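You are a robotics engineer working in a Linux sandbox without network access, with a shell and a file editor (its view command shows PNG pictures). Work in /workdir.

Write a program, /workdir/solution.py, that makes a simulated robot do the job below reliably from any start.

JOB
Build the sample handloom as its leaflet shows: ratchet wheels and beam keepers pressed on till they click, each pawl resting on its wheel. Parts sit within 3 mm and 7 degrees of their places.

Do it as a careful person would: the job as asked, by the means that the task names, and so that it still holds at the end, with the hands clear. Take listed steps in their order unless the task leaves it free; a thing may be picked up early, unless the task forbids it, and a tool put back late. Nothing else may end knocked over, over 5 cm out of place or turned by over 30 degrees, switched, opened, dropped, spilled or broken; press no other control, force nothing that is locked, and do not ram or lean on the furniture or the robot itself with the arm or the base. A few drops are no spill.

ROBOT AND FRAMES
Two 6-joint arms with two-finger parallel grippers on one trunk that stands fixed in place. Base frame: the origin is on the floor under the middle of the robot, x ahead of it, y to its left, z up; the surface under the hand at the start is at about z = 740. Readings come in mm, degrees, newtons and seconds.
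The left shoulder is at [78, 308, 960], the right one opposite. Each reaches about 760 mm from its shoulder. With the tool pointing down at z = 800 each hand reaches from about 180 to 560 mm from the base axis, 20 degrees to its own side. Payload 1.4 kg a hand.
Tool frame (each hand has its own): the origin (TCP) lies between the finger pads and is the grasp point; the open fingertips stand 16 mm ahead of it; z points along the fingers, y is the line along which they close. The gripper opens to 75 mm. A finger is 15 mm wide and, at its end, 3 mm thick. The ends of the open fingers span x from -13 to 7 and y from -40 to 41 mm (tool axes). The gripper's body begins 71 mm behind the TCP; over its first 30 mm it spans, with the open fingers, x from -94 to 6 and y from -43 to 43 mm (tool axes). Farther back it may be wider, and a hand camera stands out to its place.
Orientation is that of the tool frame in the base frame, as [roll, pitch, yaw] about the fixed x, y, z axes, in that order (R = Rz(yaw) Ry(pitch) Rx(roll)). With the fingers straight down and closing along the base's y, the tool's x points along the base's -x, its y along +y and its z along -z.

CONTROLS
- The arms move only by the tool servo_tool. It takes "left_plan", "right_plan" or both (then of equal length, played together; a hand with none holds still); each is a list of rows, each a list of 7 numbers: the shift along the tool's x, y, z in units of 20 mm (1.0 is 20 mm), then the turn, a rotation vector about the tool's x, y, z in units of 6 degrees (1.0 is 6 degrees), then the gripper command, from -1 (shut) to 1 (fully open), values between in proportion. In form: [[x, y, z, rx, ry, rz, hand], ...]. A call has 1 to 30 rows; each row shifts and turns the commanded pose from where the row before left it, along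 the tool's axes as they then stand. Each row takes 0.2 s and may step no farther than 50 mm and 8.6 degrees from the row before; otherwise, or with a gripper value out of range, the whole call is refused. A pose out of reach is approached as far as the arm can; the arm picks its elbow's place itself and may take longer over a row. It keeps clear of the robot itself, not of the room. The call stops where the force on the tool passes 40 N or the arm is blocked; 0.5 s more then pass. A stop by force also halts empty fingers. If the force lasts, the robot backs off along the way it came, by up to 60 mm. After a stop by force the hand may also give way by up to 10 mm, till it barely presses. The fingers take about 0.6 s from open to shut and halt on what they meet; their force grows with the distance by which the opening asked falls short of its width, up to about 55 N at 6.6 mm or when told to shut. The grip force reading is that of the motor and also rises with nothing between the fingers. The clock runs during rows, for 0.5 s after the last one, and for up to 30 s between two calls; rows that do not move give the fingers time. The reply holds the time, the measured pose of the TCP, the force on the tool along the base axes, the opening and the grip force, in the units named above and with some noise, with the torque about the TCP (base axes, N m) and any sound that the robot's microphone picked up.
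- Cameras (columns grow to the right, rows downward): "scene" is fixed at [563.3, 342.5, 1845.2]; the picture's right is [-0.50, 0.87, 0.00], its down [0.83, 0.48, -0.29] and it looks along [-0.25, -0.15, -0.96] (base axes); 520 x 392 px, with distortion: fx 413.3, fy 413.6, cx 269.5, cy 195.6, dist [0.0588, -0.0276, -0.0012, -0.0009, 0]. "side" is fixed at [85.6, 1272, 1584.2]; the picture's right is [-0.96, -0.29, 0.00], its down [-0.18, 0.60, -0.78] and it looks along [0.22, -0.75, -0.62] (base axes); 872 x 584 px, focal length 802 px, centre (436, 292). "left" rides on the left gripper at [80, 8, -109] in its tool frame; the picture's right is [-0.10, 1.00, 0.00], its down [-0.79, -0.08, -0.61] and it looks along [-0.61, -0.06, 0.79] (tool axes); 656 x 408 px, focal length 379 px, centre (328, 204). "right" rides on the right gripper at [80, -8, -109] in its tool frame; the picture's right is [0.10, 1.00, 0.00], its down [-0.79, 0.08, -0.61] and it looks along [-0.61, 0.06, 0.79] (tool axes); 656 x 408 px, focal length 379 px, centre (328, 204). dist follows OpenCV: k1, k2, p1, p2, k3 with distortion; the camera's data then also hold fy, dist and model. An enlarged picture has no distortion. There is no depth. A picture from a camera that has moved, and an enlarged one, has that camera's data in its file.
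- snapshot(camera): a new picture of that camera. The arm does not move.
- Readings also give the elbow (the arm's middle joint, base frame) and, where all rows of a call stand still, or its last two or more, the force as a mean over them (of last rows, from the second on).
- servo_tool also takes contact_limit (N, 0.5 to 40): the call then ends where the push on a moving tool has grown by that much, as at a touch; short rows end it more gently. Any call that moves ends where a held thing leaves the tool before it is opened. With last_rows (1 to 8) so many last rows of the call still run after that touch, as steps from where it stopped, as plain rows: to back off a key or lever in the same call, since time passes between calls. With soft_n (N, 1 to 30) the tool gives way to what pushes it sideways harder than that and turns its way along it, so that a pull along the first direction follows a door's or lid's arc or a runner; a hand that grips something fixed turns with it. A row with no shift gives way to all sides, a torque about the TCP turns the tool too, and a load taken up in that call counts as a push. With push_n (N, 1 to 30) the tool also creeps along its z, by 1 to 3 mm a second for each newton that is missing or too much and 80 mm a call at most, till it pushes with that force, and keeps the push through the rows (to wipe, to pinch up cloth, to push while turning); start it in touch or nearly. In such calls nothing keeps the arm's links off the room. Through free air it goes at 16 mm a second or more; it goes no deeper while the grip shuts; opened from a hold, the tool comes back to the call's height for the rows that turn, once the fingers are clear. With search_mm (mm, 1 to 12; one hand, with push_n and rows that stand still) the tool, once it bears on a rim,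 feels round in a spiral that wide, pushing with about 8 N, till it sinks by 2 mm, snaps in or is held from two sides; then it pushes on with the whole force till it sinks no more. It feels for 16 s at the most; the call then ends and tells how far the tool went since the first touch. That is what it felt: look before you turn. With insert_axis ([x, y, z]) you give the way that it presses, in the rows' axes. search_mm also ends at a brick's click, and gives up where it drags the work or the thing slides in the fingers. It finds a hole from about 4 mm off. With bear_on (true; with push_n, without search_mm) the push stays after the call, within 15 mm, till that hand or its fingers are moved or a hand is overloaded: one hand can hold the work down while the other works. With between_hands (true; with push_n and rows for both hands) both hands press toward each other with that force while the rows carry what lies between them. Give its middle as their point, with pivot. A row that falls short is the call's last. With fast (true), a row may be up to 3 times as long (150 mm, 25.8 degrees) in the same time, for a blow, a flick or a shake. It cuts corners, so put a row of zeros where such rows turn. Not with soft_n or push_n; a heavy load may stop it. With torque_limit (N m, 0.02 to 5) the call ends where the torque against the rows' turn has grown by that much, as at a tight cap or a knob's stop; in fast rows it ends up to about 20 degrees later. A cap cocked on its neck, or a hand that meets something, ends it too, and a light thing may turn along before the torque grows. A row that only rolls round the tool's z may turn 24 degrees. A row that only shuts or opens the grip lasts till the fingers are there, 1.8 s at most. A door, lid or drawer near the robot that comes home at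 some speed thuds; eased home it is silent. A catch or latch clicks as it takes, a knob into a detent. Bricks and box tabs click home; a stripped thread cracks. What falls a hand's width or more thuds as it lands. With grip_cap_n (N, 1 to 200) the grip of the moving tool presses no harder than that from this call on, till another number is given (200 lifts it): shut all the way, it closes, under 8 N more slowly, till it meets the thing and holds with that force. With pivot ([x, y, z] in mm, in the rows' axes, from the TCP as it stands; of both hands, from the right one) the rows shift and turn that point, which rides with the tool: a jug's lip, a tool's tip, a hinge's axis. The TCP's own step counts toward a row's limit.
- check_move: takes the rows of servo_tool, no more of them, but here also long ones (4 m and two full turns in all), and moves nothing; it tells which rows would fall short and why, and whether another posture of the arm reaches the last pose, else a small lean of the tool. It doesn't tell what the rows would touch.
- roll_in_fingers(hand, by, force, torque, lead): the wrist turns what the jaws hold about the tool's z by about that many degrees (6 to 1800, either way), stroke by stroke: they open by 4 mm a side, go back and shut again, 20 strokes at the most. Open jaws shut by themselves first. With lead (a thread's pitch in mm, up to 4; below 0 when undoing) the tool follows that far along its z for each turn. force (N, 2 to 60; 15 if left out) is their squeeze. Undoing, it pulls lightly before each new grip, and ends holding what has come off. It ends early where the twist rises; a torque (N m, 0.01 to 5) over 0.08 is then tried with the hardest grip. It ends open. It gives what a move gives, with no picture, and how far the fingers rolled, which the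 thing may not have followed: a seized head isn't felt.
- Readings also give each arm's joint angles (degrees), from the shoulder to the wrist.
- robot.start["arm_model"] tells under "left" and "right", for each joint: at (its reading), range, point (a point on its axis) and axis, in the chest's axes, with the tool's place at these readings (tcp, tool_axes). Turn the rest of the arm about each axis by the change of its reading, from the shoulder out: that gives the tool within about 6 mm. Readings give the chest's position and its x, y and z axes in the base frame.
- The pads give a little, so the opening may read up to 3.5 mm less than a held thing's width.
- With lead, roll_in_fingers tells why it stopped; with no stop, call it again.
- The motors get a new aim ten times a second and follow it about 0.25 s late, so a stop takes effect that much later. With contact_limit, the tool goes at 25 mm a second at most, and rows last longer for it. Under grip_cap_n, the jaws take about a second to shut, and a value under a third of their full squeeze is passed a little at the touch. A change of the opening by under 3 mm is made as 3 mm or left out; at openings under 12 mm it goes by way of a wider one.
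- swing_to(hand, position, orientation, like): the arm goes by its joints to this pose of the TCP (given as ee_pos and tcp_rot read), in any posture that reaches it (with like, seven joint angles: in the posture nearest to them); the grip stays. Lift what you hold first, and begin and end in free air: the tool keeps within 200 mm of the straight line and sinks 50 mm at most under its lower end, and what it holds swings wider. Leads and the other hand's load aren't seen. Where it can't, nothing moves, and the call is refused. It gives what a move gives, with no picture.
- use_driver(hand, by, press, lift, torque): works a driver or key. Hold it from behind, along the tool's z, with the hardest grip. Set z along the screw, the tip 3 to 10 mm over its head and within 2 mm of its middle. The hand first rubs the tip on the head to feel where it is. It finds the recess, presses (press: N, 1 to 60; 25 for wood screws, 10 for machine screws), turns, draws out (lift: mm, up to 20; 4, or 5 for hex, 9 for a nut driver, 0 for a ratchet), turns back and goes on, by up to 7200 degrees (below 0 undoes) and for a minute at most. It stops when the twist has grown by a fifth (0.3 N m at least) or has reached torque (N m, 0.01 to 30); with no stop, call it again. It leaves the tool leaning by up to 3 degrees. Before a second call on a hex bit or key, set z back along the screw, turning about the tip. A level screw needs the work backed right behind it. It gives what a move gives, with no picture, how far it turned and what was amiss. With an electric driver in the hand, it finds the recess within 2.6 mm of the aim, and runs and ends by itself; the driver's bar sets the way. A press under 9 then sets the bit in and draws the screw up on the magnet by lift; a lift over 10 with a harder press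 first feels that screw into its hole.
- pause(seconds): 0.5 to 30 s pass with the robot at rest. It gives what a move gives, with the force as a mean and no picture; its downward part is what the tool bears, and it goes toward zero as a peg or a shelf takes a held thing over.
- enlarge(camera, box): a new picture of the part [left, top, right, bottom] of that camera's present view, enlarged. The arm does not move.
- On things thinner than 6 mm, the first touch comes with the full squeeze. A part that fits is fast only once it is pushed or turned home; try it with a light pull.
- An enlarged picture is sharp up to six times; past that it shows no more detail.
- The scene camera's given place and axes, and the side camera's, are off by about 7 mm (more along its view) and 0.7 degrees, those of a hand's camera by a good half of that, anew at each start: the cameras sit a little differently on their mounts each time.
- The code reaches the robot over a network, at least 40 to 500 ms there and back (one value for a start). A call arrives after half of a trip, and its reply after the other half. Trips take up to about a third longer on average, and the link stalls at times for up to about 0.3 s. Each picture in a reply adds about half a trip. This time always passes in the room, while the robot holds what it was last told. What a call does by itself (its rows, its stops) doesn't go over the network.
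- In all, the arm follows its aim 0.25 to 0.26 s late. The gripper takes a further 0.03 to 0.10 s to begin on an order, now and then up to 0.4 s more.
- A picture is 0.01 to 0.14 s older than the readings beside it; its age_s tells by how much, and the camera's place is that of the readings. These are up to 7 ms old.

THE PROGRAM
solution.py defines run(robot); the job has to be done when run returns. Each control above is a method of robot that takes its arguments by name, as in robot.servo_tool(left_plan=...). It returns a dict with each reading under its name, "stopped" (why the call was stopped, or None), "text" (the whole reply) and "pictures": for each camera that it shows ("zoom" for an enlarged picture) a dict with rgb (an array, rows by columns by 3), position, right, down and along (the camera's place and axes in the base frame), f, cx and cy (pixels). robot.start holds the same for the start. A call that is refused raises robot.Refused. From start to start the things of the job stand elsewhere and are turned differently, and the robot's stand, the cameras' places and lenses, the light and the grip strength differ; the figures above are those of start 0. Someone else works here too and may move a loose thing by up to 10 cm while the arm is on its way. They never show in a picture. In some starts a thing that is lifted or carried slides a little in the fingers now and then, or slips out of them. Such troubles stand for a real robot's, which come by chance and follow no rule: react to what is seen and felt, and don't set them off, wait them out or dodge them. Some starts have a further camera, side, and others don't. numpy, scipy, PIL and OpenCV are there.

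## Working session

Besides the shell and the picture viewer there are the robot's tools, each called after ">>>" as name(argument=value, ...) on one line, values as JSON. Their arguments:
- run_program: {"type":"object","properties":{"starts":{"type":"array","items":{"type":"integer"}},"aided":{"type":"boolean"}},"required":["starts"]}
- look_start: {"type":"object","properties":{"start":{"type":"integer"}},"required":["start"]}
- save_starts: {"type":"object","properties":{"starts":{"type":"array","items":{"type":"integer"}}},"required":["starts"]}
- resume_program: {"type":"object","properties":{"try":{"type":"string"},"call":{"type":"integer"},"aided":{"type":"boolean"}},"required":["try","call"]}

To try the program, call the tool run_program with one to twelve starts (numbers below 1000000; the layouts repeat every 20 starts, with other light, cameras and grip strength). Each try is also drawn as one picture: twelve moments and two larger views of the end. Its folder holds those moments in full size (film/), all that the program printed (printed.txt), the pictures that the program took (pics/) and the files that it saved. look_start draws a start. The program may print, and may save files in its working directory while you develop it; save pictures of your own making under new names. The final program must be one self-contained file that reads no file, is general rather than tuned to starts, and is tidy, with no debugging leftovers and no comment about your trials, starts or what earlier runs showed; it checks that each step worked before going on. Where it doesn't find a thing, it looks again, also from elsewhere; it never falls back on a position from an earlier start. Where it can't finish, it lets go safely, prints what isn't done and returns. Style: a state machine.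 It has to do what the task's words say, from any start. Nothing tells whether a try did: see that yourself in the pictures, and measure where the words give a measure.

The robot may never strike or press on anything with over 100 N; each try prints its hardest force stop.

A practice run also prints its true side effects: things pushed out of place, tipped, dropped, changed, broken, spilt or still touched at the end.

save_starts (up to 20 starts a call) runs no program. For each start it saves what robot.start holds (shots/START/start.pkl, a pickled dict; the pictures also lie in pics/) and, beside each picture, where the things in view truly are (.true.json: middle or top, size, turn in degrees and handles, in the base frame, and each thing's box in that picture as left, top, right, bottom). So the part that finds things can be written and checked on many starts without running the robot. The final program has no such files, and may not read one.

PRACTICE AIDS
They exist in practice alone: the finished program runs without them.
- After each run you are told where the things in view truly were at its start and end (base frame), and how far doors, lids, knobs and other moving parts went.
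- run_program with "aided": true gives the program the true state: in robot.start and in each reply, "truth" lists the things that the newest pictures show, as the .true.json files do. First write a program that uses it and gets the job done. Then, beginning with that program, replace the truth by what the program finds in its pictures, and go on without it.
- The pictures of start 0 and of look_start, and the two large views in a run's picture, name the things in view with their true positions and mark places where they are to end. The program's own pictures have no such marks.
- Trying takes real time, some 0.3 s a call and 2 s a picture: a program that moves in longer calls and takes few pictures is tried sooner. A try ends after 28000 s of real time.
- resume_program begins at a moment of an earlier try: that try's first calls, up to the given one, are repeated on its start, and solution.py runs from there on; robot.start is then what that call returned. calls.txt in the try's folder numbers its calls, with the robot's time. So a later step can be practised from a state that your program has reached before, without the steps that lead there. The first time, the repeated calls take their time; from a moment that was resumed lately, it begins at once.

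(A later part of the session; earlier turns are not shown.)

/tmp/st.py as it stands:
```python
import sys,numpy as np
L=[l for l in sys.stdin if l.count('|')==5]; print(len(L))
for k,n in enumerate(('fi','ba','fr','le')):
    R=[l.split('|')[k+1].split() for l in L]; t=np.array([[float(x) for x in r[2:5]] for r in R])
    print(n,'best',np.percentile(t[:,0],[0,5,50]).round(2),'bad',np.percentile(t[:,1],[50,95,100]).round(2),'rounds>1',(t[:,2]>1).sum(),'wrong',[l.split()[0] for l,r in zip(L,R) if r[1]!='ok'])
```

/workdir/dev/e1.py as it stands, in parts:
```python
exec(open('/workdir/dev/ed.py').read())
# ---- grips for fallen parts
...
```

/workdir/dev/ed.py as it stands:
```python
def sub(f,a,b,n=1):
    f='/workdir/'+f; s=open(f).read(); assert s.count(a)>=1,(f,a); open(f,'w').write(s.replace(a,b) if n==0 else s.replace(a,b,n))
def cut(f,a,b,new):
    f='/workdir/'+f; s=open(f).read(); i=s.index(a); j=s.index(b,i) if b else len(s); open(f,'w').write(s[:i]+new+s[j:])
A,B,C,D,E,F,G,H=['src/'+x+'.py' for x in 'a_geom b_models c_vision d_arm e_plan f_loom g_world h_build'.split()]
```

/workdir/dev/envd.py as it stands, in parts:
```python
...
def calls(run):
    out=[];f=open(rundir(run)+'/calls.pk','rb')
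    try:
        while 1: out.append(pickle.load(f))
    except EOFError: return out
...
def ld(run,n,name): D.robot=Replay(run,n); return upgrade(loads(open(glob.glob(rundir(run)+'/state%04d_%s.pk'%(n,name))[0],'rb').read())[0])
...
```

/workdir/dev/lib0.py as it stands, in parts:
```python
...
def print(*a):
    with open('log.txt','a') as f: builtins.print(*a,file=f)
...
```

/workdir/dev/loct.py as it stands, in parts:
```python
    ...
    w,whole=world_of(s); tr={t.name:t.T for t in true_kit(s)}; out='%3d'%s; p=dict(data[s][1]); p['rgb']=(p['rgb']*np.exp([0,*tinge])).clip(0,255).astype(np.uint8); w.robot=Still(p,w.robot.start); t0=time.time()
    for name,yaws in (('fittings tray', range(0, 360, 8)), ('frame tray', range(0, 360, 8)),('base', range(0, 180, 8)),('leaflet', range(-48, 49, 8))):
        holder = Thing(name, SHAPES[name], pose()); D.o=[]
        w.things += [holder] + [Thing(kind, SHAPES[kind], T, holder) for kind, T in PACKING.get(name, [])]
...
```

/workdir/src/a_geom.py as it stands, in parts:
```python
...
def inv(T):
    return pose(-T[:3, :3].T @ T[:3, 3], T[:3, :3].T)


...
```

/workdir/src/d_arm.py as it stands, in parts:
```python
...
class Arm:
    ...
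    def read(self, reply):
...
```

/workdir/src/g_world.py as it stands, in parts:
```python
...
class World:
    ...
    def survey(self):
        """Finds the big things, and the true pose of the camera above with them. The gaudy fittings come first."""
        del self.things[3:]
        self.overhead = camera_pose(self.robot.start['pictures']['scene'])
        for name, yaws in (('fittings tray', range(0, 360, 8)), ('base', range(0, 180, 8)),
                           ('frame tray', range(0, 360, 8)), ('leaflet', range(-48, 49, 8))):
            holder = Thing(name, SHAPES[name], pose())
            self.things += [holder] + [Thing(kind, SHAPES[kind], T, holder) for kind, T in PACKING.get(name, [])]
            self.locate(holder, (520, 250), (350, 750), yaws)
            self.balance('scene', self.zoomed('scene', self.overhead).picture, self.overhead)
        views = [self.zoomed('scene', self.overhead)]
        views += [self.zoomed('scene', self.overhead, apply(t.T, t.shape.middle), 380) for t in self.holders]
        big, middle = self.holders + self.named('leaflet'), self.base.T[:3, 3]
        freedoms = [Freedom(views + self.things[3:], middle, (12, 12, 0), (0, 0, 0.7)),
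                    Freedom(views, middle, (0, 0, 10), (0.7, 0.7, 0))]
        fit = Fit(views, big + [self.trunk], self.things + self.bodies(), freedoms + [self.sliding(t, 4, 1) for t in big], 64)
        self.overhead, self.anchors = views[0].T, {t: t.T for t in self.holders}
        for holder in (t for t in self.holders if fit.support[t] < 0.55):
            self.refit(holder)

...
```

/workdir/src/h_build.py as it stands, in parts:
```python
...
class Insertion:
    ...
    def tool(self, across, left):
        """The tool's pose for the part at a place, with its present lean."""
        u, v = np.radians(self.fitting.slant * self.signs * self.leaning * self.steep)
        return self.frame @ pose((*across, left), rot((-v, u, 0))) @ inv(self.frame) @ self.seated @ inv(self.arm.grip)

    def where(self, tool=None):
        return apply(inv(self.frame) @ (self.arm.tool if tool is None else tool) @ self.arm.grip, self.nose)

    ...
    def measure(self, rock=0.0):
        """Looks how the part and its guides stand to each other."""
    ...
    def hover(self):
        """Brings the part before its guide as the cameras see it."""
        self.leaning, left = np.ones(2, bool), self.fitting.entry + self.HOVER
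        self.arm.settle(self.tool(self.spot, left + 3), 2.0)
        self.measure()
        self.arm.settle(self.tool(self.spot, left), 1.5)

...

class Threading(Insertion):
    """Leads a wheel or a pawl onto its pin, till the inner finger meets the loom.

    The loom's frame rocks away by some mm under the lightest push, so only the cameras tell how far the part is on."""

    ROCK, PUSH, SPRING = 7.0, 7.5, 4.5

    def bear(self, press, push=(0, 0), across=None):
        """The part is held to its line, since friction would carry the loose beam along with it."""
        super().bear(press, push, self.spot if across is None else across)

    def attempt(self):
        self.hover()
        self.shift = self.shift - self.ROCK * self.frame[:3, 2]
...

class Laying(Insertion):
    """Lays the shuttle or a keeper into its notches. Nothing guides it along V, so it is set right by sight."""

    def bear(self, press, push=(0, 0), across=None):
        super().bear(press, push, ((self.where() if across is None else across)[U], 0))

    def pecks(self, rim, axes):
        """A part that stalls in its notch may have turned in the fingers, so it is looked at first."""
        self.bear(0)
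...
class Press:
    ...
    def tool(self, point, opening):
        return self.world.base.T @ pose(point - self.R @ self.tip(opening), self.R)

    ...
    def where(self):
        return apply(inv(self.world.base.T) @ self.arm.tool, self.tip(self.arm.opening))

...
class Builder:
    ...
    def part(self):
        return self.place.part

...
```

```bash
cd /workdir && cat > /tmp/cmp.py <<'EOF'
import sys,numpy as np
R=[];n=0
for l in sys.stdin:
    p=l.split('|')
    if len(p)<3: print(l,end=''); continue
    a,b=p[1].split(),p[2].split(); R.append([float(x) for x in (a[1],b[1],a[3],b[3],a[6],b[6],a[8],b[8])])
    if (float(a[1])>float(b[1])+8 or len(sys.argv)>1 and abs(float(a[8])-float(b[8]))>1.5) and n<25: print(l,end=''); n+=1
R=np.array(R); best=R[:,1]>R[:,0]
print(len(R),'gain',np.percentile(R[:,1]-R[:,0],[0,5,50,95]),'side',np.percentile(np.where(best,R[:,3],R[:,2]),[0,10,25,50,75,100]),'guide',np.percentile(np.where(best,R[:,5],R[:,4]),[0,10,25,50,75,100]))
EOF
python3 /tmp/cmp.py < /tmp/p.txt; timeout 560 python3 dev/t.py wheel 1 3.5 > /tmp/w.txt 2>&1; python3 /tmp/cmp.py 1 < /tmp/w.txt;  python3 /tmp/st.py < /tmp/b0.txt
```

```text
140 1289 k2 | sc 485 side  0.6 0.67 guide  0.6 left  17.2 0.67 | sc 401 side  3.8 0.38 guide  3.8 left  16.9 0.66
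83 gain [-84.    8.   32.  144.8] side [-0.3  5.7  5.9  6.1  6.2  7.4] guide [-0.3  5.7  5.9  6.1  6.2  7.4]
154 651 k1 | sc 269 side -4.2 0.37 guide -3.4 left  -5.7 1.00 | sc 359 side  5.8 0.94 guide  4.2 left   1.9 0.98
156 723 k2 | sc 588 side  4.5 0.92 guide -3.0 left   8.0 0.93 | sc 607 side  4.5 0.93 guide  4.7 left  15.6 0.90
46 gain [-7.   -1.75  6.   36.5 ] side [0.7   1.05  2.325 5.7   5.975 6.3  ] guide [2.9   3.3   3.625 4.3   4.5   5.1  ]
73
fi best [0.73 0.76 0.8 ] bad [0.41 0.46 0.48] rounds>1 1 wrong []
ba best [0.74 0.77 0.83] bad [0.45 0.53 0.6 ] rounds>1 0 wrong []
fr best [0.75 0.82 0.92] bad [0.19 0.67 0.77] rounds>1 0 wrong []
le best [0.69 0.75 0.84] bad [0.38 0.71 0.77] rounds>1 3 wrong []
```

```bash
cd /workdir && python3 - <<'EOF'
exec(open('/workdir/dev/ed.py').read())
s=open('/workdir/'+H).read(); i=s.index('class Threading'); j=s.index('class Laying')
t=s[i:j].replace('self.measure()','self.measure(self.LEAN)').replace('ROCK, PUSH, SPRING = 7.0, 7.5, 4.5','ROCK, LEAN, PUSH, SPRING = 7.0, 3.8, 7.5, 4.5').replace("The loom's frame rocks away by some mm under the lightest push, so only the cameras tell how far the part is on.","Under the lightest push the loom's frame rocks away by ROCK mm or LEAN degrees, so only the cameras tell how far\n    the part is on.")
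open('/workdir/'+H,'w').write(s[:i]+t+s[j:])
sub(G,'''(('fittings tray', range(0, 360, 8)), ('base', range(0, 180, 8)),
                           ('frame tray', range(0, 360, 8)), ('leaflet', range(-48, 49, 8))):''','''(('fittings tray', range(0, 360, 8)), ('frame tray', range(0, 360, 8)),
                           ('base', range(0, 180, 8)), ('leaflet', range(-48, 49, 8))):''')
sub(G,"The gaudy fittings come first.","The most telling come first.")
EOF
sed -n 855,935p runs/054_start143/log.txt | grep -v "   fit .*sc .* cam .*fittings tray.*base" | cut -c1-200; grep -n "holders\[" src/*.py
```

```text
996 == choose keeper clock 1322 real 1139
996 == plan keeper clock 1322 real 1139
996    PLAN keeper 7.7 [('right', 'put down')]
996 == spot keeper clock 1322 real 1145
1000    fit 134  sc 55 cam [-0.   0.8  0. ] 0.0 | keeper 0.31/58 [-2.1 -6.1 -0.1] 0.4 | fittings tray 0.93/159 [ 0.1 -0.7  0. ] 0.0 0.2s
1000    SETBACK the keeper is not where it was
1000 == recover keeper clock 1335 real 1149
1004 == search keeper clock 1340 real 1151
1006    fit 135  sc 161 cam [0. 0. 0.] 0.0 | fittings tray 0.95/267 [-0.5  0.7  0. ] 0.2 | shuttle 0.80/136 [-0.5  0.7  0. ] 0.2 | pawl 1.00/60  | pawl 1.00/59  | keeper 0.19/32  0.7s
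1007    fit 136  sc 456 cam [0. 0. 0.] 0.0 | base 0.79/248 [0.1 0.  0. ] 0.1 | cloth beam 0.82/136 [ 0.1 -0.1  0. ] 0.1 | warp beam 0.81/215  | wheel 0.88/16  | wheel 0.92/12  | keeper 0.90/40  | keep
1008    fit 137  sc 138 cam [0. 0. 0.] 0.0 | frame tray 0.93/258 [-0.1 -0.2  0. ] 0.0 | heddle 0.97/158 [-0.1 -0.2  0. ] 0.0 0.4s
1009    GUESSES (array([ 446.3, -179.9,  755. ]), ['0.89 [ 517.4 -199.8  747.3]'])
1015    fit 139  sc 51 cam [-0.5  0.2 -0.4] 0.2 | fittings tray 0.99/158 [ 0.4 -1.   0. ] 0.2 0.3s
1016    ident 14s [(37, 105), (32, 136), (50, 138)]
1016    EXAMINE ('0.25', 'from', array([ 446.3, -179.9,  766.9]), 'to', array([ 449.3, -173. ,  770.1]), 'up', [0.17, -0.02, -0.98])
1020    fit 140  sc 54 cam [0.  0.4 0.3] 0.1 | fittings tray 0.93/164 [-0.6  0.3  0. ] 0.2 0.4s
1023    fit 141  sc 56 cam [-0.5  0.4 -0.1] 0.1 | fittings tray 0.99/162 [ 0.7 -0.4  0. ] 0.0 0.2s
1024    ident 16s [(108, 110), (134, 139), (137, 138)]
1024    EXAMINE ('0.94', 'from', array([ 517.4, -199.8,  747.3]), 'to', array([ 516.5, -199.1,  747.2]), 'up', [-0.0, -1.0, 0.0])
1024 == plan keeper clock 1384 real 1211
1024    PLAN keeper 30.5 [('right', 'pass'), ('left', 'place')]
1024 == spot keeper clock 1384 real 1219
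1027    fit 142  sc 81 cam [-0.7  0.8 -0.1] 0.1 | keeper 0.93/108 [ 0.5 -0.4  0. ] 0.2 | fittings tray 0.97/131 [-0.2  0.1  0. ] 0.1 0.7s
1027 == grasp keeper clock 1402 real 1225
1037    SETBACK the fingers missed the keeper
1037 == recover keeper clock 1412 real 1230
1042 == search keeper clock 1418 real 1232
1044    fit 143  sc 157 cam [0. 0. 0.] 0.0 | fittings tray 0.96/265 [-0.4  0.4  0. ] 0.0 | shuttle 0.79/136 [-0.4  0.4  0. ] 0.0 | pawl 1.00/60  | pawl 1.00/59  0.6s
1045    fit 144  sc 457 cam [0. 0. 0.] 0.0 | base 0.79/248 [-0. -0.  0.] 0.0 | cloth beam 0.82/136 [-0. -0.  0.] 0.0 | warp beam 0.81/215  | wheel 0.81/16  | wheel 0.92/12  | keeper 0.90/40  | keeper 
1046    fit 145  sc 137 cam [0. 0. 0.] 0.0 | frame tray 0.92/257 [ 0. -0.  0.] 0.0 | heddle 0.97/158 [ 0. -0.  0.] 0.0 0.4s
1047    GUESSES (array([ 515.6, -197.5,  755. ]), ['0.88 [ 517.2 -197.7  747.3]'])
1051    fit 146  sc 56 cam [-0.1  0.2  0. ] 0.1 | fittings tray 0.99/160 [ 0.1 -0.1  0. ] 0.1 0.2s
1054    fit 147  sc 55 cam [-0.1 -0.1  0.4] 0.2 | fittings tray 0.99/157 [0.2 0.1 0. ] 0.0 0.2s
1055    ident 23s [(111, 114), (140, 140), (134, 138)]
1055    EXAMINE ('0.95', 'from', array([ 517. , -199.6,  747.2]), 'to', array([ 517.2, -197.3,  747. ]), 'up', [-0.0, -1.0, 0.0])
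1055 == plan keeper clock 1439 real 1274
1055    PLAN keeper 29.8 [('right', 'pass'), ('left', 'place')]
1055 == spot keeper clock 1439 real 1279
1058    fit 148  sc 86 cam [-0.5  0.2 -0.1] 0.1 | keeper 0.95/111 [0.6 0.2 0. ] 0.1 | fittings tray 0.98/139 [-0.1 -0.1  0. ] 0.0 0.4s
1058 == grasp keeper clock 1456 real 1284
1070    SETBACK the fingers missed the keeper
1070 == recover keeper clock 1467 real 1289
1075 == search keeper clock 1473 real 1291
1077    fit 149  sc 156 cam [0. 0. 0.] 0.0 | fittings tray 0.94/265 [-0.2  0.1  0. ] 0.1 | shuttle 0.79/137 [-0.2  0.1  0. ] 0.1 | pawl 1.00/60  | pawl 1.00/59  0.4s
1078    fit 150  sc 458 cam [0. 0. 0.] 0.0 | base 0.80/248 [-0.  0.  0.] 0.0 | cloth beam 0.82/136 [-0.  0.  0.] 0.0 | warp beam 0.82/215  | wheel 0.81/16  | wheel 1.00/12  | keeper 0.88/40  | keeper 
1079    fit 151  sc 137 cam [0. 0. 0.] 0.0 | frame tray 0.91/257 [ 0. -0.  0.] 0.0 | heddle 0.97/158 [-0. -0.  0.] 0.0 0.3s
1080    GUESSES (array([ 516.4, -195. ,  755. ]), ['0.88 [ 518.4 -197.4  747.3]'])
1084    fit 152  sc 53 cam [0.1 0.  0. ] 0.1 | fittings tray 0.99/151 [-0.1  0.1  0. ] 0.1 0.1s
1087    fit 153  sc 54 cam [0.1 0.  0.4] 0.2 | fittings tray 0.98/157 [ 0.2 -0.2  0. ] 0.0 0.1s
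1088    ident 13s [(117, 118), (141, 141), (138, 141)]
1088    EXAMINE ('0.95', 'from', array([ 517.8, -197.1,  747. ]), 'to', array([ 517.7, -196.7,  747.1]), 'up', [-0.0, 1.0, 0.0])
1088 == plan keeper clock 1494 real 1318
1088    PLAN keeper 29.7 [('right', 'pass'), ('left', 'place')]
1088 == spot keeper clock 1494 real 1322
1091    fit 154  sc 81 cam [-0.4  0.3 -0.1] 0.1 | keeper 0.96/104 [0.5 0.1 0. ] 0.4 | fittings tray 0.96/135 [0.1 0.  0. ] 0.0 0.5s
1091 == grasp keeper clock 1509 real 1326
1100    SETBACK the fingers missed the keeper
1100 == recover keeper clock 1518 real 1330
1105 == search keeper clock 1524 real 1332
1107    fit 155  sc 156 cam [0. 0. 0.] 0.0 | fittings tray 0.95/265 [-0.2  0.2  0. ] 0.1 | shuttle 0.80/137 [-0.2  0.2  0. ] 0.1 | pawl 1.00/60  | pawl 1.00/59  0.1s
1108    fit 156  sc 459 cam [0. 0. 0.] 0.0 | base 0.82/248 [ 0. -0.  0.] 0.0 | cloth beam 0.85/136 [0. 0. 0.] 0.0 | warp beam 0.82/215  | wheel 0.81/16  | wheel 0.92/12  | keeper 0.90/40  | keeper 0.9
1109    fit 157  sc 136 cam [0. 0. 0.] 0.0 | frame tray 0.91/257 [0. 0. 0.] 0.0 | heddle 0.97/158 [-0.  0.  0.] 0.0 0.1s
1110    GUESSES (array([ 516.8, -194.5,  755. ]), ['0.89 [ 515.6 -191.5  756.8]'])
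1114    fit 158  sc 57 cam [ 0.1 -0.1  0.1] 0.1 | fittings tray 0.99/161 [-0.   0.2  0. ] 0.1 0.2s
1117    fit 159  sc 54 cam [ 0.2 -0.2  0.8] 0.2 | fittings tray 0.97/157 [-0. -0.  0.] 0.0 0.1s
1118    ident 20s [(119, 121), (141, 141), (135, 141)]
1118    EXAMINE ('0.95', 'from', array([ 518.2, -196.6,  747.1]), 'to', array([ 518.5, -195.7,  747.2]), 'up', [0.0, 1.0, 0.0])
1118 == plan keeper clock 1545 real 1365
1118    PLAN keeper 23.0 [('right', 'pass'), ('left', 'place')]
1118 == spot keeper clock 1545 real 1373
1121    fit 160  sc 67 cam [-0.3  0.8 -0.1] 0.2 | keeper 1.00/86 [ 0.3 -0.6 -0. ] 0.6 | fittings tray 0.93/107 [ 0.3 -0.4  0. ] 0.1 1.0s
1125    fit 161  sc 59 cam [ 0.  -0.3 -0. ] 0.1 | keeper 0.99/88 [ 0. -0.  0.] 0.3 | fittings tray 0.94/84 [0. 0. 0.] 0.0 0.9s
1125 == grasp keeper clock 1569 real 1382
1136 == weigh keeper clock 1581 real 1386
1137    fit 162  sc 89 cam [ 0.1 -0.4 -0.4] 0.2 | fittings tray 0.98/151 [-0.5  0.2  0. ] 0.0 | frame tray 0.86/43 [ 0.1 -0.1  0. ] 0.0 | keeper 0.94/79 [-0.5  1.4 -0.7] 0.7 0.7s
1137 == plan keeper clock 1581 real 1387
1137    PLAN keeper 8.7 [('right', 'pass'), ('left', 'place')]
1137 == offer keeper clock 1581 real 1388
1139 == spot keeper clock 1588 real 1392
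```

```bash
cd /workdir && sed -n '/^class Hold/,$p' src/f_loom.py; cat > dev/t.py <<'EOF'
exec(open('/workdir/dev/envd.py').read())
C={c[0]:c for c in calls('054_start143')}
for n,m in((1027,1037),(1058,1070),(1091,1100),(1125,1136)):
    b=ld('054_start143',n,'grasp'); l=b.legs[0]; a=l.arm; T=b.part.T@l.tool
    print(n,'width',l.width,'open',round(l.opening),'tool in part',l.tool[:3,3],'z',l.tool[:3,2].round(2).tolist(),'y',l.tool[:3,1].round(2).tolist(),'world z',T[:3,2].round(2).tolist(),T[:3,3])
    for k in range(n+1,m+1):
        if C[k][1]=='servo_tool': a.read(C[k][3]); print('   ',k,(inv(T)@a.tool)[:3,3],a.opening,a.force)
EOF
python3 dev/t.py
```

```text
class Hold:
    """A family of grips: the fingertips at one of the tips, closing along across, and pointing along towards
    after a lean about across. They open by gap a side, and only a hold that fits is used to put a part in."""

    def __init__(self, tips, across, towards, width, leans=range(-60, 61, 10), gap=7.0, fits=True, cost=0.0):
        self.width, self.gap, self.fits = width, gap, fits
        self.tools, self.costs = [], []
        for (rank, tip), lean, y in itertools.product(enumerate(tips), leans, (across, -across)):
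            z = turn(across, lean) @ towards
            self.tools.append(pose(tip - TIP[2] * z, np.column_stack([np.cross(y, z), y, z])))
            self.costs.append(cost + 0.3 * rank + (lean / 70) ** 2)


class Kind:
    """The grips of a kind of part as tool poses in its frame, and the turns that leave it as it was."""

    def __init__(self, name, holds, alike):
        self.shape, self.holds, self.alike = SHAPES[name], holds, np.array(alike)
        rows = [(T, cost, h.width, h.gap, h.fits) for h in holds for T, cost in zip(h.tools, h.costs)]
        tools, costs, widths, gaps, fits = (np.array(column) for column in zip(*rows))
        alone = Obstacles([Thing(name, self.shape, pose())])
        free = (alone.room(hand_pieces(tools, widths + 2 * gaps)) > 1.5) & (self.shape.depth(apply(tools, [LENS])[:, 0]) > 30)
        self.tools = (self.alike[:, None] @ tools[free]).reshape(-1, 4, 4)
        self.costs, self.widths, self.gaps, self.fits = (np.tile(a[free], len(alike)) for a in (costs, widths, gaps, fits))
        self.openings = self.widths + 2 * self.gaps


@functools.cache
def kind_of(name):
    same, half_turn = [pose()], [pose(), spun(Z, 180)]
    if name == 'base':
        return Kind(name, [Hold([(x, 98.25, -10) for x in (0, 50, -50, 100, -100)], Y, -Z, 13.5, (-20, 0, 20), 4.0)], half_turn)
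    if name.endswith('side'):
        fallen = mirrored(lambda s: Hold([(x, 3 * s, 73) for x in (-107, 107)], X, s * Y, 30.8, (-20, 0, 20), 3.5, False))
        return Kind(name, [Hold([(0, 0, 77), (12, 0, 77), (-12, 0, 77)], Y, -Z, 12)] + fallen, same)
    if name.endswith('beam'):
        tips = [(x, 0, -7) for x in (0, 20, -20, 40, -40)]
        return Kind(name, [Hold(tips, Y, -Z, 34 if name == 'cloth beam' else 40, range(-60, 61, 15), gap=5.0)],
                    [spun(X, a) for a in range(0, 360, 20)])
    if name == 'rail':
        return Kind(name, [Hold([(x, 0, 24) for x in (0, 25, -25)], Y, -Z, 10),
                           Hold([(x, 2.5, 22) for x in (55, -55)], Z, Y, 44, (-30, 0, 30), 5.0, False)], half_turn)
    if name == 'post':
        return Kind(name, [Hold([(0, 0, 88), (0, 0, 96)], X, -Z, 24),
                           Hold([(0, 0, 40)], X, -Z, 24, (-90, -70, 70, 90), fits=False),
                           Hold([(0, 0, 30)], Y, -Z, 20, (-90, -70, 70, 90), fits=False)], same)
    if name == 'heddle':
        return Kind(name, [Hold([(x, 0, 72) for x in (0, 25, -25)], Y, -Z, 10)], half_turn)
    if name == 'shuttle':
        return Kind(name, [Hold([(x, 0, -4) for x in (0, 20, -20, 40, -40)], Y, -Z, 27, gap=5.0),
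                           Hold([(x, 0, 0) for x in (75, -75)], Z, Y, 10, (-30, 0, 30), fits=False)],
                    half_turn + [T @ spun(X, 180) for T in half_turn])
    if name == 'keeper':
        wide = range(-90, 91, 15)
        return Kind(name, [Hold([(0, 0, 2.5), (0, 0, 5), (8, 0, 4), (11, 0, 4)], Y, -Z, 15, wide, gap=5.0),
                           Hold([(0, 0, 2.5), (0, 0, 5), (0, 3, 6), (0, -3, 6)], X, -Z, 30, wide, gap=4.0, cost=0.3),
                           Hold([(0, y, -10) for y in (3, -3)], X, -Z, 12, range(90, 271, 30), 5.0, False),
                           Hold([(0, 0, -8)], Y, -Z, 12, range(90, 271, 30), 5.0, False),
                           Hold([(x, y, -2.5) for x in (-3, 0, 3) for y in (-3, 1)], Z, -Y, 29, range(-90, 91, 10), 4.0, False)], half_turn)
    if name == 'wheel':
        return Kind(name, [Hold([(0, 0, -4)], Y, -Z, 44, (-40, -20, 0, 20, 40), gap=5.0, fits=False),
                           Hold([(10, 0, 0)], Z, -X, 14, (0,), gap=4.0)],
                    [spun(Z, a) @ spun(X, b) for a in np.arange(0, 360, 22.5) for b in (0, 180)])
    return Kind(name, [Hold([(0, 0, -2.5)], Y, -Z, 18, (-40, -20, 0, 20, 40), gap=5.0, fits=False),
                       Hold([(34, -3, 0)], Z, -Y, 10, gap=4.0)], [pose(), spun(X, 180)])


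# More places to grip a part that has fallen: the way across, the width, and the values of x, y and z between the pads.
FALLEN = {
    'side': [(X, 30.8, (-107, 107), (0,), (70, 75)), (X, 53.4, (-118.3, 118.3), (0,), (63, 72)),
             (Y, 12, range(-105, 106, 35), (0,), (25, 50))],
    'rail': [(Y, 10, (0, 30, 60), (0,), (22,)), (Y, 10, (85,), (0,), (31,)), (Z, 44, (0, 25, 48, 68, 97.5), (0,), (22,))],
    'post': [(X, 24, (0,), (0,), range(11, 101, 11)), (Y, 20, (0,), (0,), (11, 21, 31))],
    'heddle': [(Y, 10, (0, 25, 50), (0,), (10, 80)), (Y, 10, (54,), (0,), (30, 45, 60))],
    'shuttle': [(Y, 21.6, (68, 88), (0,), (0,)), (Z, 10, (68, 88), (0,), (0,))],
}


@functools.cache
def fallen_kind_of(name):
    kind = kind_of(name)
    holds = [Hold([point + 2.5 * towards], across, towards, width, range(-40, 41, 10), 3.0, False,
                  2 + np.linalg.norm(point - kind.shape.middle) / 60)
             for across, width, *values in FALLEN[name.split()[-1]] for point in itertools.product(*values)
             for towards in (s * np.roll(across, k) for s in (-1, 1) for k in (1, 2))]
    return Kind(name, kind.holds + holds, kind.alike)


def upright(up):
    return Rotation.align_vectors([Z], [unit(up)])[0].as_matrix()


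def lying(shape, R):
    return pose(-(shape.corners @ R[2]).min() * Z, R)


def rests_of(name):
    """The poses in which a part can lie on the level z = 0; in the first it is safe to put it down."""
    ups = {'post': (Z, X, -X, Y, -Y), 'keeper': (Z, Y, -Z, (0.88, 0, 0.47)), 'rail': (Z, Y), 'heddle': (Z, Y),
           'plain side': (Z, Y, -Y), 'pinned side': (Z, -Y, (0, 0.97, 0.23)), 'pawl': (Z, (-0.08, 1, 0))}.get(name, [Z])
    return [lying(SHAPES[name], upright(up)) for up in ups]


def attitudes(name, tilted):
    """The ways in which a part may lie turned: at rest on a level, or leaning on something as well."""
    shape, rests = SHAPES[name], [T[:3, :3] for T in rests_of(name)]
    if tilted:
        ups = [turn(Z, 137.5 * k) @ turn(Y, math.degrees(math.acos(1 - (k + 0.5) / 20))) @ Z for k in range(40)]
        rests += [upright(up / np.maximum(shape.high - shape.low, 40) ** 0.75) for up in ups]
    return np.vstack([turns(Z, np.arange(0, 360, np.clip(400 / shape.reach, 4, 12))) @ R for R in rests])


class Leg:
    """One hand's share in moving a part: its grip, the part's pose at the end, and what happens there."""

    PLACE, PASS, PUT_DOWN, PUT_BACK = 'place', 'pass', 'put down', 'put back'

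    def __init__(self, arm, tool, width, gap, fits, end=None, ending=None):
        self.arm, self.tool, self.width, self.gap, self.fits = arm, tool, width, gap, fits
        self.opening, self.end, self.ending = width + 2 * gap, end, ending

    def until(self, end, ending):
        return Leg(self.arm, self.tool, self.width, self.gap, self.fits, end, ending)


class Planner:
    """Finds the legs that take a part to its place: directly, from hand to hand, or by way of a put-down."""

    BACK, LIFT, STAND_OFF = 45.0, 45.0, 20.0
    PASSING, RESTING, FREEING = 5.0, 7.0, 50.0
    CHOICE, kind_of = 25, staticmethod(kind_of)

    def __init__(self, arms, things, part, place, base, leeway=0.0, whim=0):
        """The fingers may brush things by leeway mm. After setbacks, a whim above 0 makes it try other grips."""
        self.arms, self.part, self.kind, self.leeway = arms, part, self.kind_of(part.name), leeway
        self.costs = self.kind.costs + np.random.default_rng(whim).uniform(0, min(whim, 3), len(self.kind.costs))
        self.things = [t for t in things if t is not part]
        way, short = base[:3, :3] @ place.fitting.way, place.fitting.short
        self.goals = base @ place.T @ self.kind.alike
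        self.short, self.out = -way * short, -way * (place.fitting.entry + self.STAND_OFF - short)
        fits, count = self.kind.fits, len(self.kind.tools)
        self.last_costs = {arm: np.full(count, np.inf) for arm in arms}
        self.last_ends = {arm: np.zeros((count, 4, 4)) for arm in arms}
        for arm in arms:
            self.last_costs[arm][fits], self.last_ends[arm][fits] = self.placing(
                arm, self.kind.tools[fits], self.kind.openings[fits])

    def lifting(self, arm, tools, openings, most=150):
        return working(arm, self.things, tools, openings, self.LIFT * Z, self.leeway, most)

    def picking(self, arm, T, costs=0.0):
        """For each grip, the cost of picking the part up from the pose T, on top of the given costs."""
        costs, kind = costs + self.costs, self.kind
        ks = np.isfinite(costs)
        costs[ks] += self.lifting(arm, T @ kind.tools[ks], kind.openings[ks], 12 * self.CHOICE)
        return costs

    def placing(self, arm, tools, openings):
        """For each of some grips: the cost of putting the part in with it, and the part's pose then."""
        every = (shifted(self.goals, self.short) @ tools[:, None]).reshape(-1, 4, 4)
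        _, first, back = np.unique((every.reshape(-1, 16) @ np.sqrt(np.arange(16))).round(4), True, True)
        cost = working(arm, self.things, every[first], np.repeat(openings, len(self.goals))[first], self.out, self.leeway)
        cost = cost[back].reshape(len(tools), -1)
        return cost.min(1), self.goals[cost.argmin(1)]

    def leg(self, arm, k):
        kind = self.kind
        return Leg(arm, kind.tools[k], kind.widths[k], kind.gaps[k], kind.fits[k], self.last_ends[arm][k], Leg.PLACE)

    def plan(self, held=None):
        """The cost and the legs, beginning with the leg held if the part is in a hand already."""
        if held:
            cost, end = self.placing(held.arm, held.tool[None], np.array([held.opening]))
            firsts, plans = [(0.0, held)], [(cost[0] if held.fits else np.inf, [held.until(end[0], Leg.PLACE)])]
        else:
            firsts, plans = [], []
            for arm in self.arms:
                costs = self.picking(arm, self.part.T)
                firsts += [(costs[k], self.leg(arm, k)) for k in np.argsort(costs)[:self.CHOICE] if np.isfinite(costs[k])]
                costs = costs + self.last_costs[arm]
                plans.append((costs.min(), [self.leg(arm, costs.argmin())]))
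        placeable = any(np.isfinite(costs).any() for costs in self.last_costs.values())
        for planning in (self.passing, self.resting, self.freeing) if placeable else ():
            plans += planning(firsts, min(cost for cost, _ in plans))
        cost, legs = min(plans, key=lambda plan: plan[0])
        return cost, legs if np.isfinite(cost) else []

    def passing(self, firsts, limit):
        pairs, plans = [], []
        for cost, leg in firsts:
            taker = next(a for a in self.arms if a is not leg.arm)
            costs = cost + self.PASSING + self.costs + self.last_costs[taker]
            ks = np.argsort(costs)[:min(200, (costs < limit).sum())]
            if len(ks):
                costs = costs[ks] + cramped(self.between_hands(leg, ks) - 1, self.leeway / 2)
                pairs += [(costs[i], leg, self.leg(taker, ks[i])) for i in np.argsort(costs)[:5]]
        for cost, giving, taking in sorted(pairs, key=lambda pair: pair[0])[:40]:
            if cost + 0.5 < limit:
                effort, end = self.meeting(giving, taking)
                plans.append((cost + effort, [giving.until(end, Leg.PASS), taking]))
                limit = min(limit, cost + effort)
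        return plans

    def between_hands(self, leg, ks):
        """The room between the hand of a leg and hands with the grips ks, either of them open."""
        kind, rooms = self.kind, []
        for mine, theirs in ((leg.width, kind.openings), (leg.opening, kind.widths)):
            hand = [Thing('hand', shape, T[0]) for shape, T in hand_pieces(leg.tool[None], mine)]
            rooms.append(Obstacles(hand).room(hand_pieces(kind.tools[ks], theirs[ks]), 8.0))
        return np.minimum(*rooms)

    def meeting(self, giving, taking):
        """The cost of the best pose at which to pass the part on, and that pose."""
        poses = meeting_poses()
        qs = [[leg.arm.joints(poses @ leg.tool @ pose(-back * Z)) for back in (0, self.BACK)] for leg in (giving, taking)]
        cost = sum(strain(q) + (q[:, 3:] ** 2).sum(1) / 12000 for pair in qs for q in pair) / 2
        for k in np.argsort(cost)[:min(8, np.isfinite(cost).sum())]:
            giver, taker = giving.arm.body(qs[0][0][k], giving.opening), taking.arm.pieces(qs[1][0][k], taking.opening)
            rooms = [Obstacles(giver).room(taker[4:]), Obstacles(giver[4:]).room(taker[:4]),
                     Mover(giving.arm, self.things, giving.opening, self.part, inv(giving.tool)).room([qs[0][0][k]]),
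                     Mover(taking.arm, self.things, taking.opening).room([qs[1][0][k]])]
            if min(rooms) > 12:
                return cost[k], poses[k]
        return np.inf, None

    def spots(self, rest, count):
        """Poses in which the part can be left on a tray or on the base, lying as it does in the pose rest."""
        rng, shape = np.random.default_rng(0), self.kind.shape
        floors = [t.T @ pose(rng.uniform(t.shape.low, t.shape.high) * (1, 1, 0) + FLOORS[t.name] * Z)
                  for t in self.things if t.name in FLOORS for _ in range(count)]
        spots = np.array([T @ spun(Z, rng.uniform(0, 360)) @ rest @ self.kind.alike[rng.integers(len(self.kind.alike))]
                          for T in floors])
        under = apply(spots, shape.corners[np.argsort(shape.corners[:, 0])[::1 + len(shape.corners) // 16]])
        under[:, :, 2] = under[:, :, 2].min(1, keepdims=True) - 3
        borne = [t.shape.depth(apply(inv(t.T), under.reshape(-1, 3))) < 0 for t in self.things if t.name in FLOORS]
        free = Obstacles(self.things).room([(shape, shifted(spots, 8 * Z))], 8.0) > 7.5
        return spots[free & np.any(borne, 0).reshape(len(spots), -1).all(1)]

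    def resting(self, firsts, limit):
        if not firsts or limit < self.RESTING + 2:
            return []
        spots, plans = self.spots(rests_of(self.part.name)[0], 500), []
        if not len(spots):
            return []

        def rough(arm, tools, costs):
            at = (spots[:, None] @ tools).reshape(-1, 4, 4)
            return (strain(arm.joints(at)) + 2.5 * (1 + at[:, 2, 2])).reshape(len(spots), -1).T + costs[:, None]
        lasts = {arm: np.argsort(costs + self.costs)[:60] for arm, costs in self.last_costs.items()}
        putting = np.vstack([rough(leg.arm, leg.tool[None], np.array([cost])) for cost, leg in firsts])
        taking = np.vstack([rough(arm, self.kind.tools[ks], self.last_costs[arm][ks]) for arm, ks in lasts.items()])
        total = putting.min(0) + taking.min(0)
        for k in np.argsort(total)[:min(10, np.isfinite(total).sum())]:
            options = [firsts[i] for i in np.argsort(putting[:, k])[:3]]
            costs = [cost + self.lifting(leg.arm, (spots[k] @ leg.tool)[None], np.array([leg.opening]))[0] for cost, leg in options]
            cost = min(costs) + min(self.picking(arm, spots[k], self.last_costs[arm]).min() for arm in self.arms)
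            plans.append((cost + self.RESTING, [options[np.argmin(costs)][1].until(spots[k], Leg.PUT_DOWN)]))
        return plans

    def freeing(self, firsts, limit):
        """As a last resort the part is only put down where there are more ways to take it."""
        plans = []
        for rest in rests_of(self.part.name) if np.isinf(limit) else []:
            spots = self.spots(rest, 200)
            for cost, leg in sorted(firsts, key=lambda first: first[0])[:3]:
                costs = cost + self.lifting(leg.arm, spots @ leg.tool, np.full(len(spots), leg.opening))
                for k in np.argsort(costs)[:min(3, np.isfinite(costs).sum())]:
                    ways = sum(np.isfinite(self.picking(arm, spots[k])).sum() for arm in self.arms)
                    plans.append((self.FREEING + costs[k] + 200 / (ways + 1), [leg.until(spots[k], Leg.PUT_DOWN)]))
            if plans:
                break
        return plans

    def returning(self, held, rest):
        """The leg by which a part in a hand is put back at the pose rest, or else wherever that can be done."""
        cost = self.lifting(held.arm, (rest @ held.tool)[None], np.array([held.opening]))[0]
        plans = [(cost, [held.until(rest, Leg.PUT_DOWN)]), *self.freeing([(0.0, held)], cost)]
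        return held.until(min(plans, key=lambda plan: plan[0])[1][0].end, Leg.PUT_BACK)


class Salvager(Planner):
    """Plans for a fallen part, with more grips. The other hand may hold it till the first one has taken it anew."""

    CHOICE, kind_of = 70, staticmethod(fallen_kind_of)

    def freeing(self, firsts, limit):
        plans, every = [], np.arange(len(self.costs))
        for cost, first in sorted(firsts, key=lambda first: first[0])[:24:8] if np.isinf(limit) else []:
            helper, lasts = next(a for a in self.arms if a is not first.arm), self.costs + self.last_costs[first.arm]
            last = self.leg(first.arm, lasts.argmin())
            costs = cost + lasts.min() + self.costs + sum(cramped(self.between_hands(leg, every) - 1) for leg in (first, last))
            for k in np.argsort(costs)[:min(12, np.isfinite(costs).sum())]:
                helping = self.leg(helper, k)
                effort, end = self.meeting(first, helping)
                if np.isfinite(effort):
                    plans.append((costs[k] + effort + self.meeting(helping, last)[0], [first.until(end, Leg.PASS), helping]))
        return plans + super().freeing(firsts, min([limit, *(cost for cost, _ in plans)]))


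def working(arm, things, tools, openings, away, leeway=0.0, most=150):
    """What it costs to work at each of some tool poses, to come along the fingers and to leave by away."""
    qs = [arm.joints(T) for T in (tools, tools @ pose(-Planner.BACK * Z), shifted(tools, away))]
    cost = sum(strain(q) for q in qs) / 3 + 2.5 * (1 + tools[:, 2, 2])
    rows = np.argsort(cost)[:min(most, np.isfinite(cost).sum())]
    total = np.full(len(cost), np.inf)
    if len(rows):
        room = Mover(arm, things, np.tile(openings[rows], 3)).room(np.vstack([q[rows] for q in qs]), 8.0)
        total[rows] = cost[rows] + cramped(room.reshape(3, -1).min(0), leeway)
    return total


def cramped(room, leeway=0.0):
    """What it costs to work with so little room. At a price, up to leeway mm of the least room may be lacking."""
    lack = np.maximum(0.8 - room, 0)
    return np.where(lack <= leeway, 4 / (room + lack) - 0.5 + 14 * lack / max(leeway, 1), np.inf)


@functools.cache
def meeting_poses(count=5000):
    poses = np.tile(np.eye(4), (count, 1, 1))
    poses[:, :3, :3] = Rotation.random(count, 0).as_matrix()
    poses[:, :3, 3] = np.random.default_rng(0).uniform((330, -90, 930), (470, 90, 1020), (count, 3))
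    return poses
1027 width 30 open 38 tool in part [ -0. -19.   6.] z [0.0, 1.0, -0.0] y [-1.0, 0.0, 0.0] world z [0.0, -0.0, -1.0] [ 520.4 -204.4  766.2]
    1028 [  3.   -0.5 -46.6] 37.5 [ 0.1 -0.4  0.8]
    1029 [  1.9   0.2 -20.7] 37.5 [-1.   0.1  0.8]
    1030 [  1.2  -1.  -17.3] 37.5 [-4.3  0.4  1.2]
    1031 [  0.9   0.4 -17.8] 37.5 [-7.3 -0.9  0.2]
    1032 [ 1.1  1.4 -4.3] 37.5 [-6.9 -1.8  3.3]
    1033 [-0.7  0.9 -4.4] 37.5 [4.5 0.6 2.3]
    1034 [-0.7  0.6 -3.5] 37.5 [-4.4  0.2  5.7]
    1035 [-0.2  1.2 -3.8] 37.5 [4.1 0.6 3.9]
    1036 [ 0.2  1.4 -3.6] 37.5 [4.6 0.9 5.8]
    1037 [-0.6 -0.  -2.1] 0.0 [-1.7 -1.   4.7]
1058 width 30 open 38 tool in part [  0.  -16.    2.5] z [0.0, 1.0, -0.0] y [-1.0, 0.0, 0.0] world z [0.0, -0.0, -1.0] [ 519.2 -199.1  763. ]
    1059 [ -1.1   1.3 -44.6] 37.7 [ 0.9  0.5 -0.7]
    1060 [ -0.6   1.7 -18.8] 37.7 [-6.1 -1.3  0.9]
    1061 [ -1.1   1.2 -19.2] 37.7 [0.4 0.1 0.7]
    1062 [  1.6  -0.8 -16.5] 37.7 [-9.1 -1.6  1.8]
    1063 [ -1.5  -0.1 -17.9] 37.7 [ 3.1  0.5 -1.1]
    1064 [ -0.3   0.2 -16.8] 37.7 [ 9.5  1.5 -1.1]
    1065 [-1.2  2.2 -7.1] 37.7 [-0.3 -0.1  4.8]
    1066 [-1.   2.6 -6.9] 38.0 [6.5 1.  6.4]
    1067 [-1.7  2.  -6.4] 37.7 [-3.3 -0.4  7.8]
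    1068 [-0.1  2.4 -6.1] 37.7 [ 1.5 -0.4  7. ]
    1069 [-0.1  2.2 -5.5] 37.7 [-3.6 -0.9  9.6]
    1070 [ 0.3  0.1 -4.4] 0.0 [-0.6 -0.2  8.8]
1091 width 30 open 38 tool in part [ 0. 19.  6.] z [-0.0, -1.0, -0.0] y [1.0, -0.0, 0.0] world z [0.0, -0.0, -1.0] [ 521.4 -201.6  766.2]
    1092 [  1.4   1.4 -45.8] 38.0 [-2.7 -0.6  0.6]
    1093 [  2.1   2.2 -19.4] 38.0 [-3.3 -1.2  1.3]
    1094 [  0.1   0.4 -17.7] 38.0 [ 8.   0.6 -1.6]
    1095 [ 0.1  1.1 -4.3] 38.0 [-8.9 -0.1  3.5]
    1096 [ 0.2  1.3 -4.3] 38.0 [0.8 0.6 2.8]
    1097 [ 0.4  1.4 -3.9] 38.0 [2.4 0.2 4.5]
    1098 [-0.6  0.8 -3.7] 38.0 [3.5 0.8 6. ]
    1099 [ 0.4  1.2 -3. ] 38.0 [-5.4 -0.2  5.8]
    1100 [-0.2 -0.8 -2.2] 0.0 [ 0.1 -0.2  5.3]
1125 width 30 open 38 tool in part [ 0.  18.5 10.1] z [-0.0, -0.97, -0.26] y [-1.0, 0.0, 0.0] world z [-0.15, 0.22, -0.96] [ 524.5 -204.7  765.6]
    1126 [ -0.4   0.1 -45.6] 38.4 [-2.4  0.9 -0.7]
    1127 [  1.1   1.2 -19.3] 38.4 [-9.9 -3.1  1.7]
    1128 [  0.9  -0.9 -18.9] 38.4 [ 0.3 -1.2  0.9]
    1129 [ -0.2   0.7 -16.2] 38.4 [-7.  -2.4 -0.5]
    1130 [ -0.3  -0.6 -17.1] 38.4 [-8.9 -1.8  1. ]
    1131 [-1.2 -0.9 -0.2] 38.4 [-3.7 -0.9  1.5]
    1132 [-0.1  0.1  0.5] 38.4 [2.3 0.5 1. ]
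    1133 [0.4 0.  1.1] 28.8 [1.5 0.8 0.3]
    1134 [0.4 0.  1.1] 28.8 [2.  0.8 0.2]
    1135 [ -6.4   1.9 -23.2] 28.8 [ 9.1  2.1 -2.3]
    1136 [-10.8   3.  -37.2] 28.8 [-0.1  0.3 -1.2]
```

```bash
cd /workdir && cat > dev/t.py <<'EOF'
exec(open('/workdir/dev/envd.py').read())
rows=[]
for d in sorted(glob.glob('/workdir/runs/05[1-4]_start*')):
    run=os.path.basename(d); C={c[0]:c for c in calls(run)}
    for f in sorted(glob.glob(d+'/state*_grasp.pk')):
        n=int(os.path.basename(f)[5:9])
        try: b=ld(run,n,'grasp')
        except Exception as e: continue
        l=b.legs[0]; a=l.arm; T=b.part.T@l.tool; k=n+1
        try:
            while C[k][2][a.name+'_plan'][0][6]>-.999: k+=1
        except KeyError: continue
        a.read(C[k-1][3]); e=(inv(T)@a.tool)[:3,3]; o=C[k][3][a.name+'_opening']
        rows.append((run[:3]+'_'+run[9:],n,b.part.name,e,o-l.width,l.gap,bool(b.held)))
ok=np.array([-5<r[4]<2.5 for r in rows]); z=np.array([r[3][2] for r in rows])
print(len(rows),(~ok).sum(),np.percentile(z[ok],[0,1,5,50]))
for r,o in zip(rows,ok):
    if r[3][2]<-2.2 or not o: print(*r[:4],'%.1f'%r[4],*r[5:],'ok' if o else 'MISS')
EOF
timeout 500 python3 dev/t.py | head -60;  python3 /tmp/st.py < /tmp/b0.txt
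```

```text
884 18 [-3.1 -1.  -0.7  0.2]
051_72 1223 keeper [-0.2  0.2 -0.2] -15.0 5.0 False MISS
051_78 1323 pawl [  0.2   1.3 -11.5] -18.0 5.0 False MISS
051_78 1359 pawl [  0.1   1.1 -11.1] -18.0 5.0 False MISS
051_78 1394 pawl [ -0.6   1.5 -10.2] -18.0 5.0 False MISS
051_89 902 keeper [-0.2  0.3  0.3] -15.0 5.0 False MISS
051_95 1162 pawl [ 0.3 -0.1  0.3] -18.0 5.0 False MISS
051_96 1342 keeper [-4.6  2.6 -2.9] -30.0 4.0 False MISS
051_98 848 keeper [-0.4 -1.  -3.1] -1.2 4.0 False ok
051_99 1146 keeper [-1.   6.  -4.1] -15.1 4.0 False MISS
052_98 413 rail [0.  0.4 0.6] -10.0 7.0 False MISS
053_130 831 rail [-0.3  0.3 -0.2] -10.0 7.0 False MISS
053_130 1045 rail [ 1.1 -0.1  0.9] -10.0 7.0 False MISS
053_133 290 plain side [0.7 0.1 0.6] -12.0 3.0 False MISS
053_137 779 rail [-0.1 -0.3  0.6] -10.0 7.0 False MISS
053_137 935 rail [-0.1  0.6 -0. ] -10.0 7.0 False MISS
053_137 1094 rail [ 1.  -0.7 -0.4] -10.0 7.0 False MISS
054_143 1027 keeper [ 0.2  1.4 -3.6] -30.0 4.0 False MISS
054_143 1058 keeper [-0.1  2.2 -5.5] -30.0 4.0 False MISS
054_143 1091 keeper [ 0.4  1.2 -3. ] -30.0 4.0 False MISS
85
fi best [0.73 0.76 0.8 ] bad [0.41 0.46 0.48] rounds>1 1 wrong []
ba best [0.74 0.77 0.83] bad [0.45 0.53 0.6 ] rounds>1 0 wrong []
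fr best [0.75 0.82 0.92] bad [0.19 0.66 0.77] rounds>1 0 wrong []
le best [0.69 0.75 0.84] bad [0.38 0.71 0.77] rounds>1 4 wrong []
```

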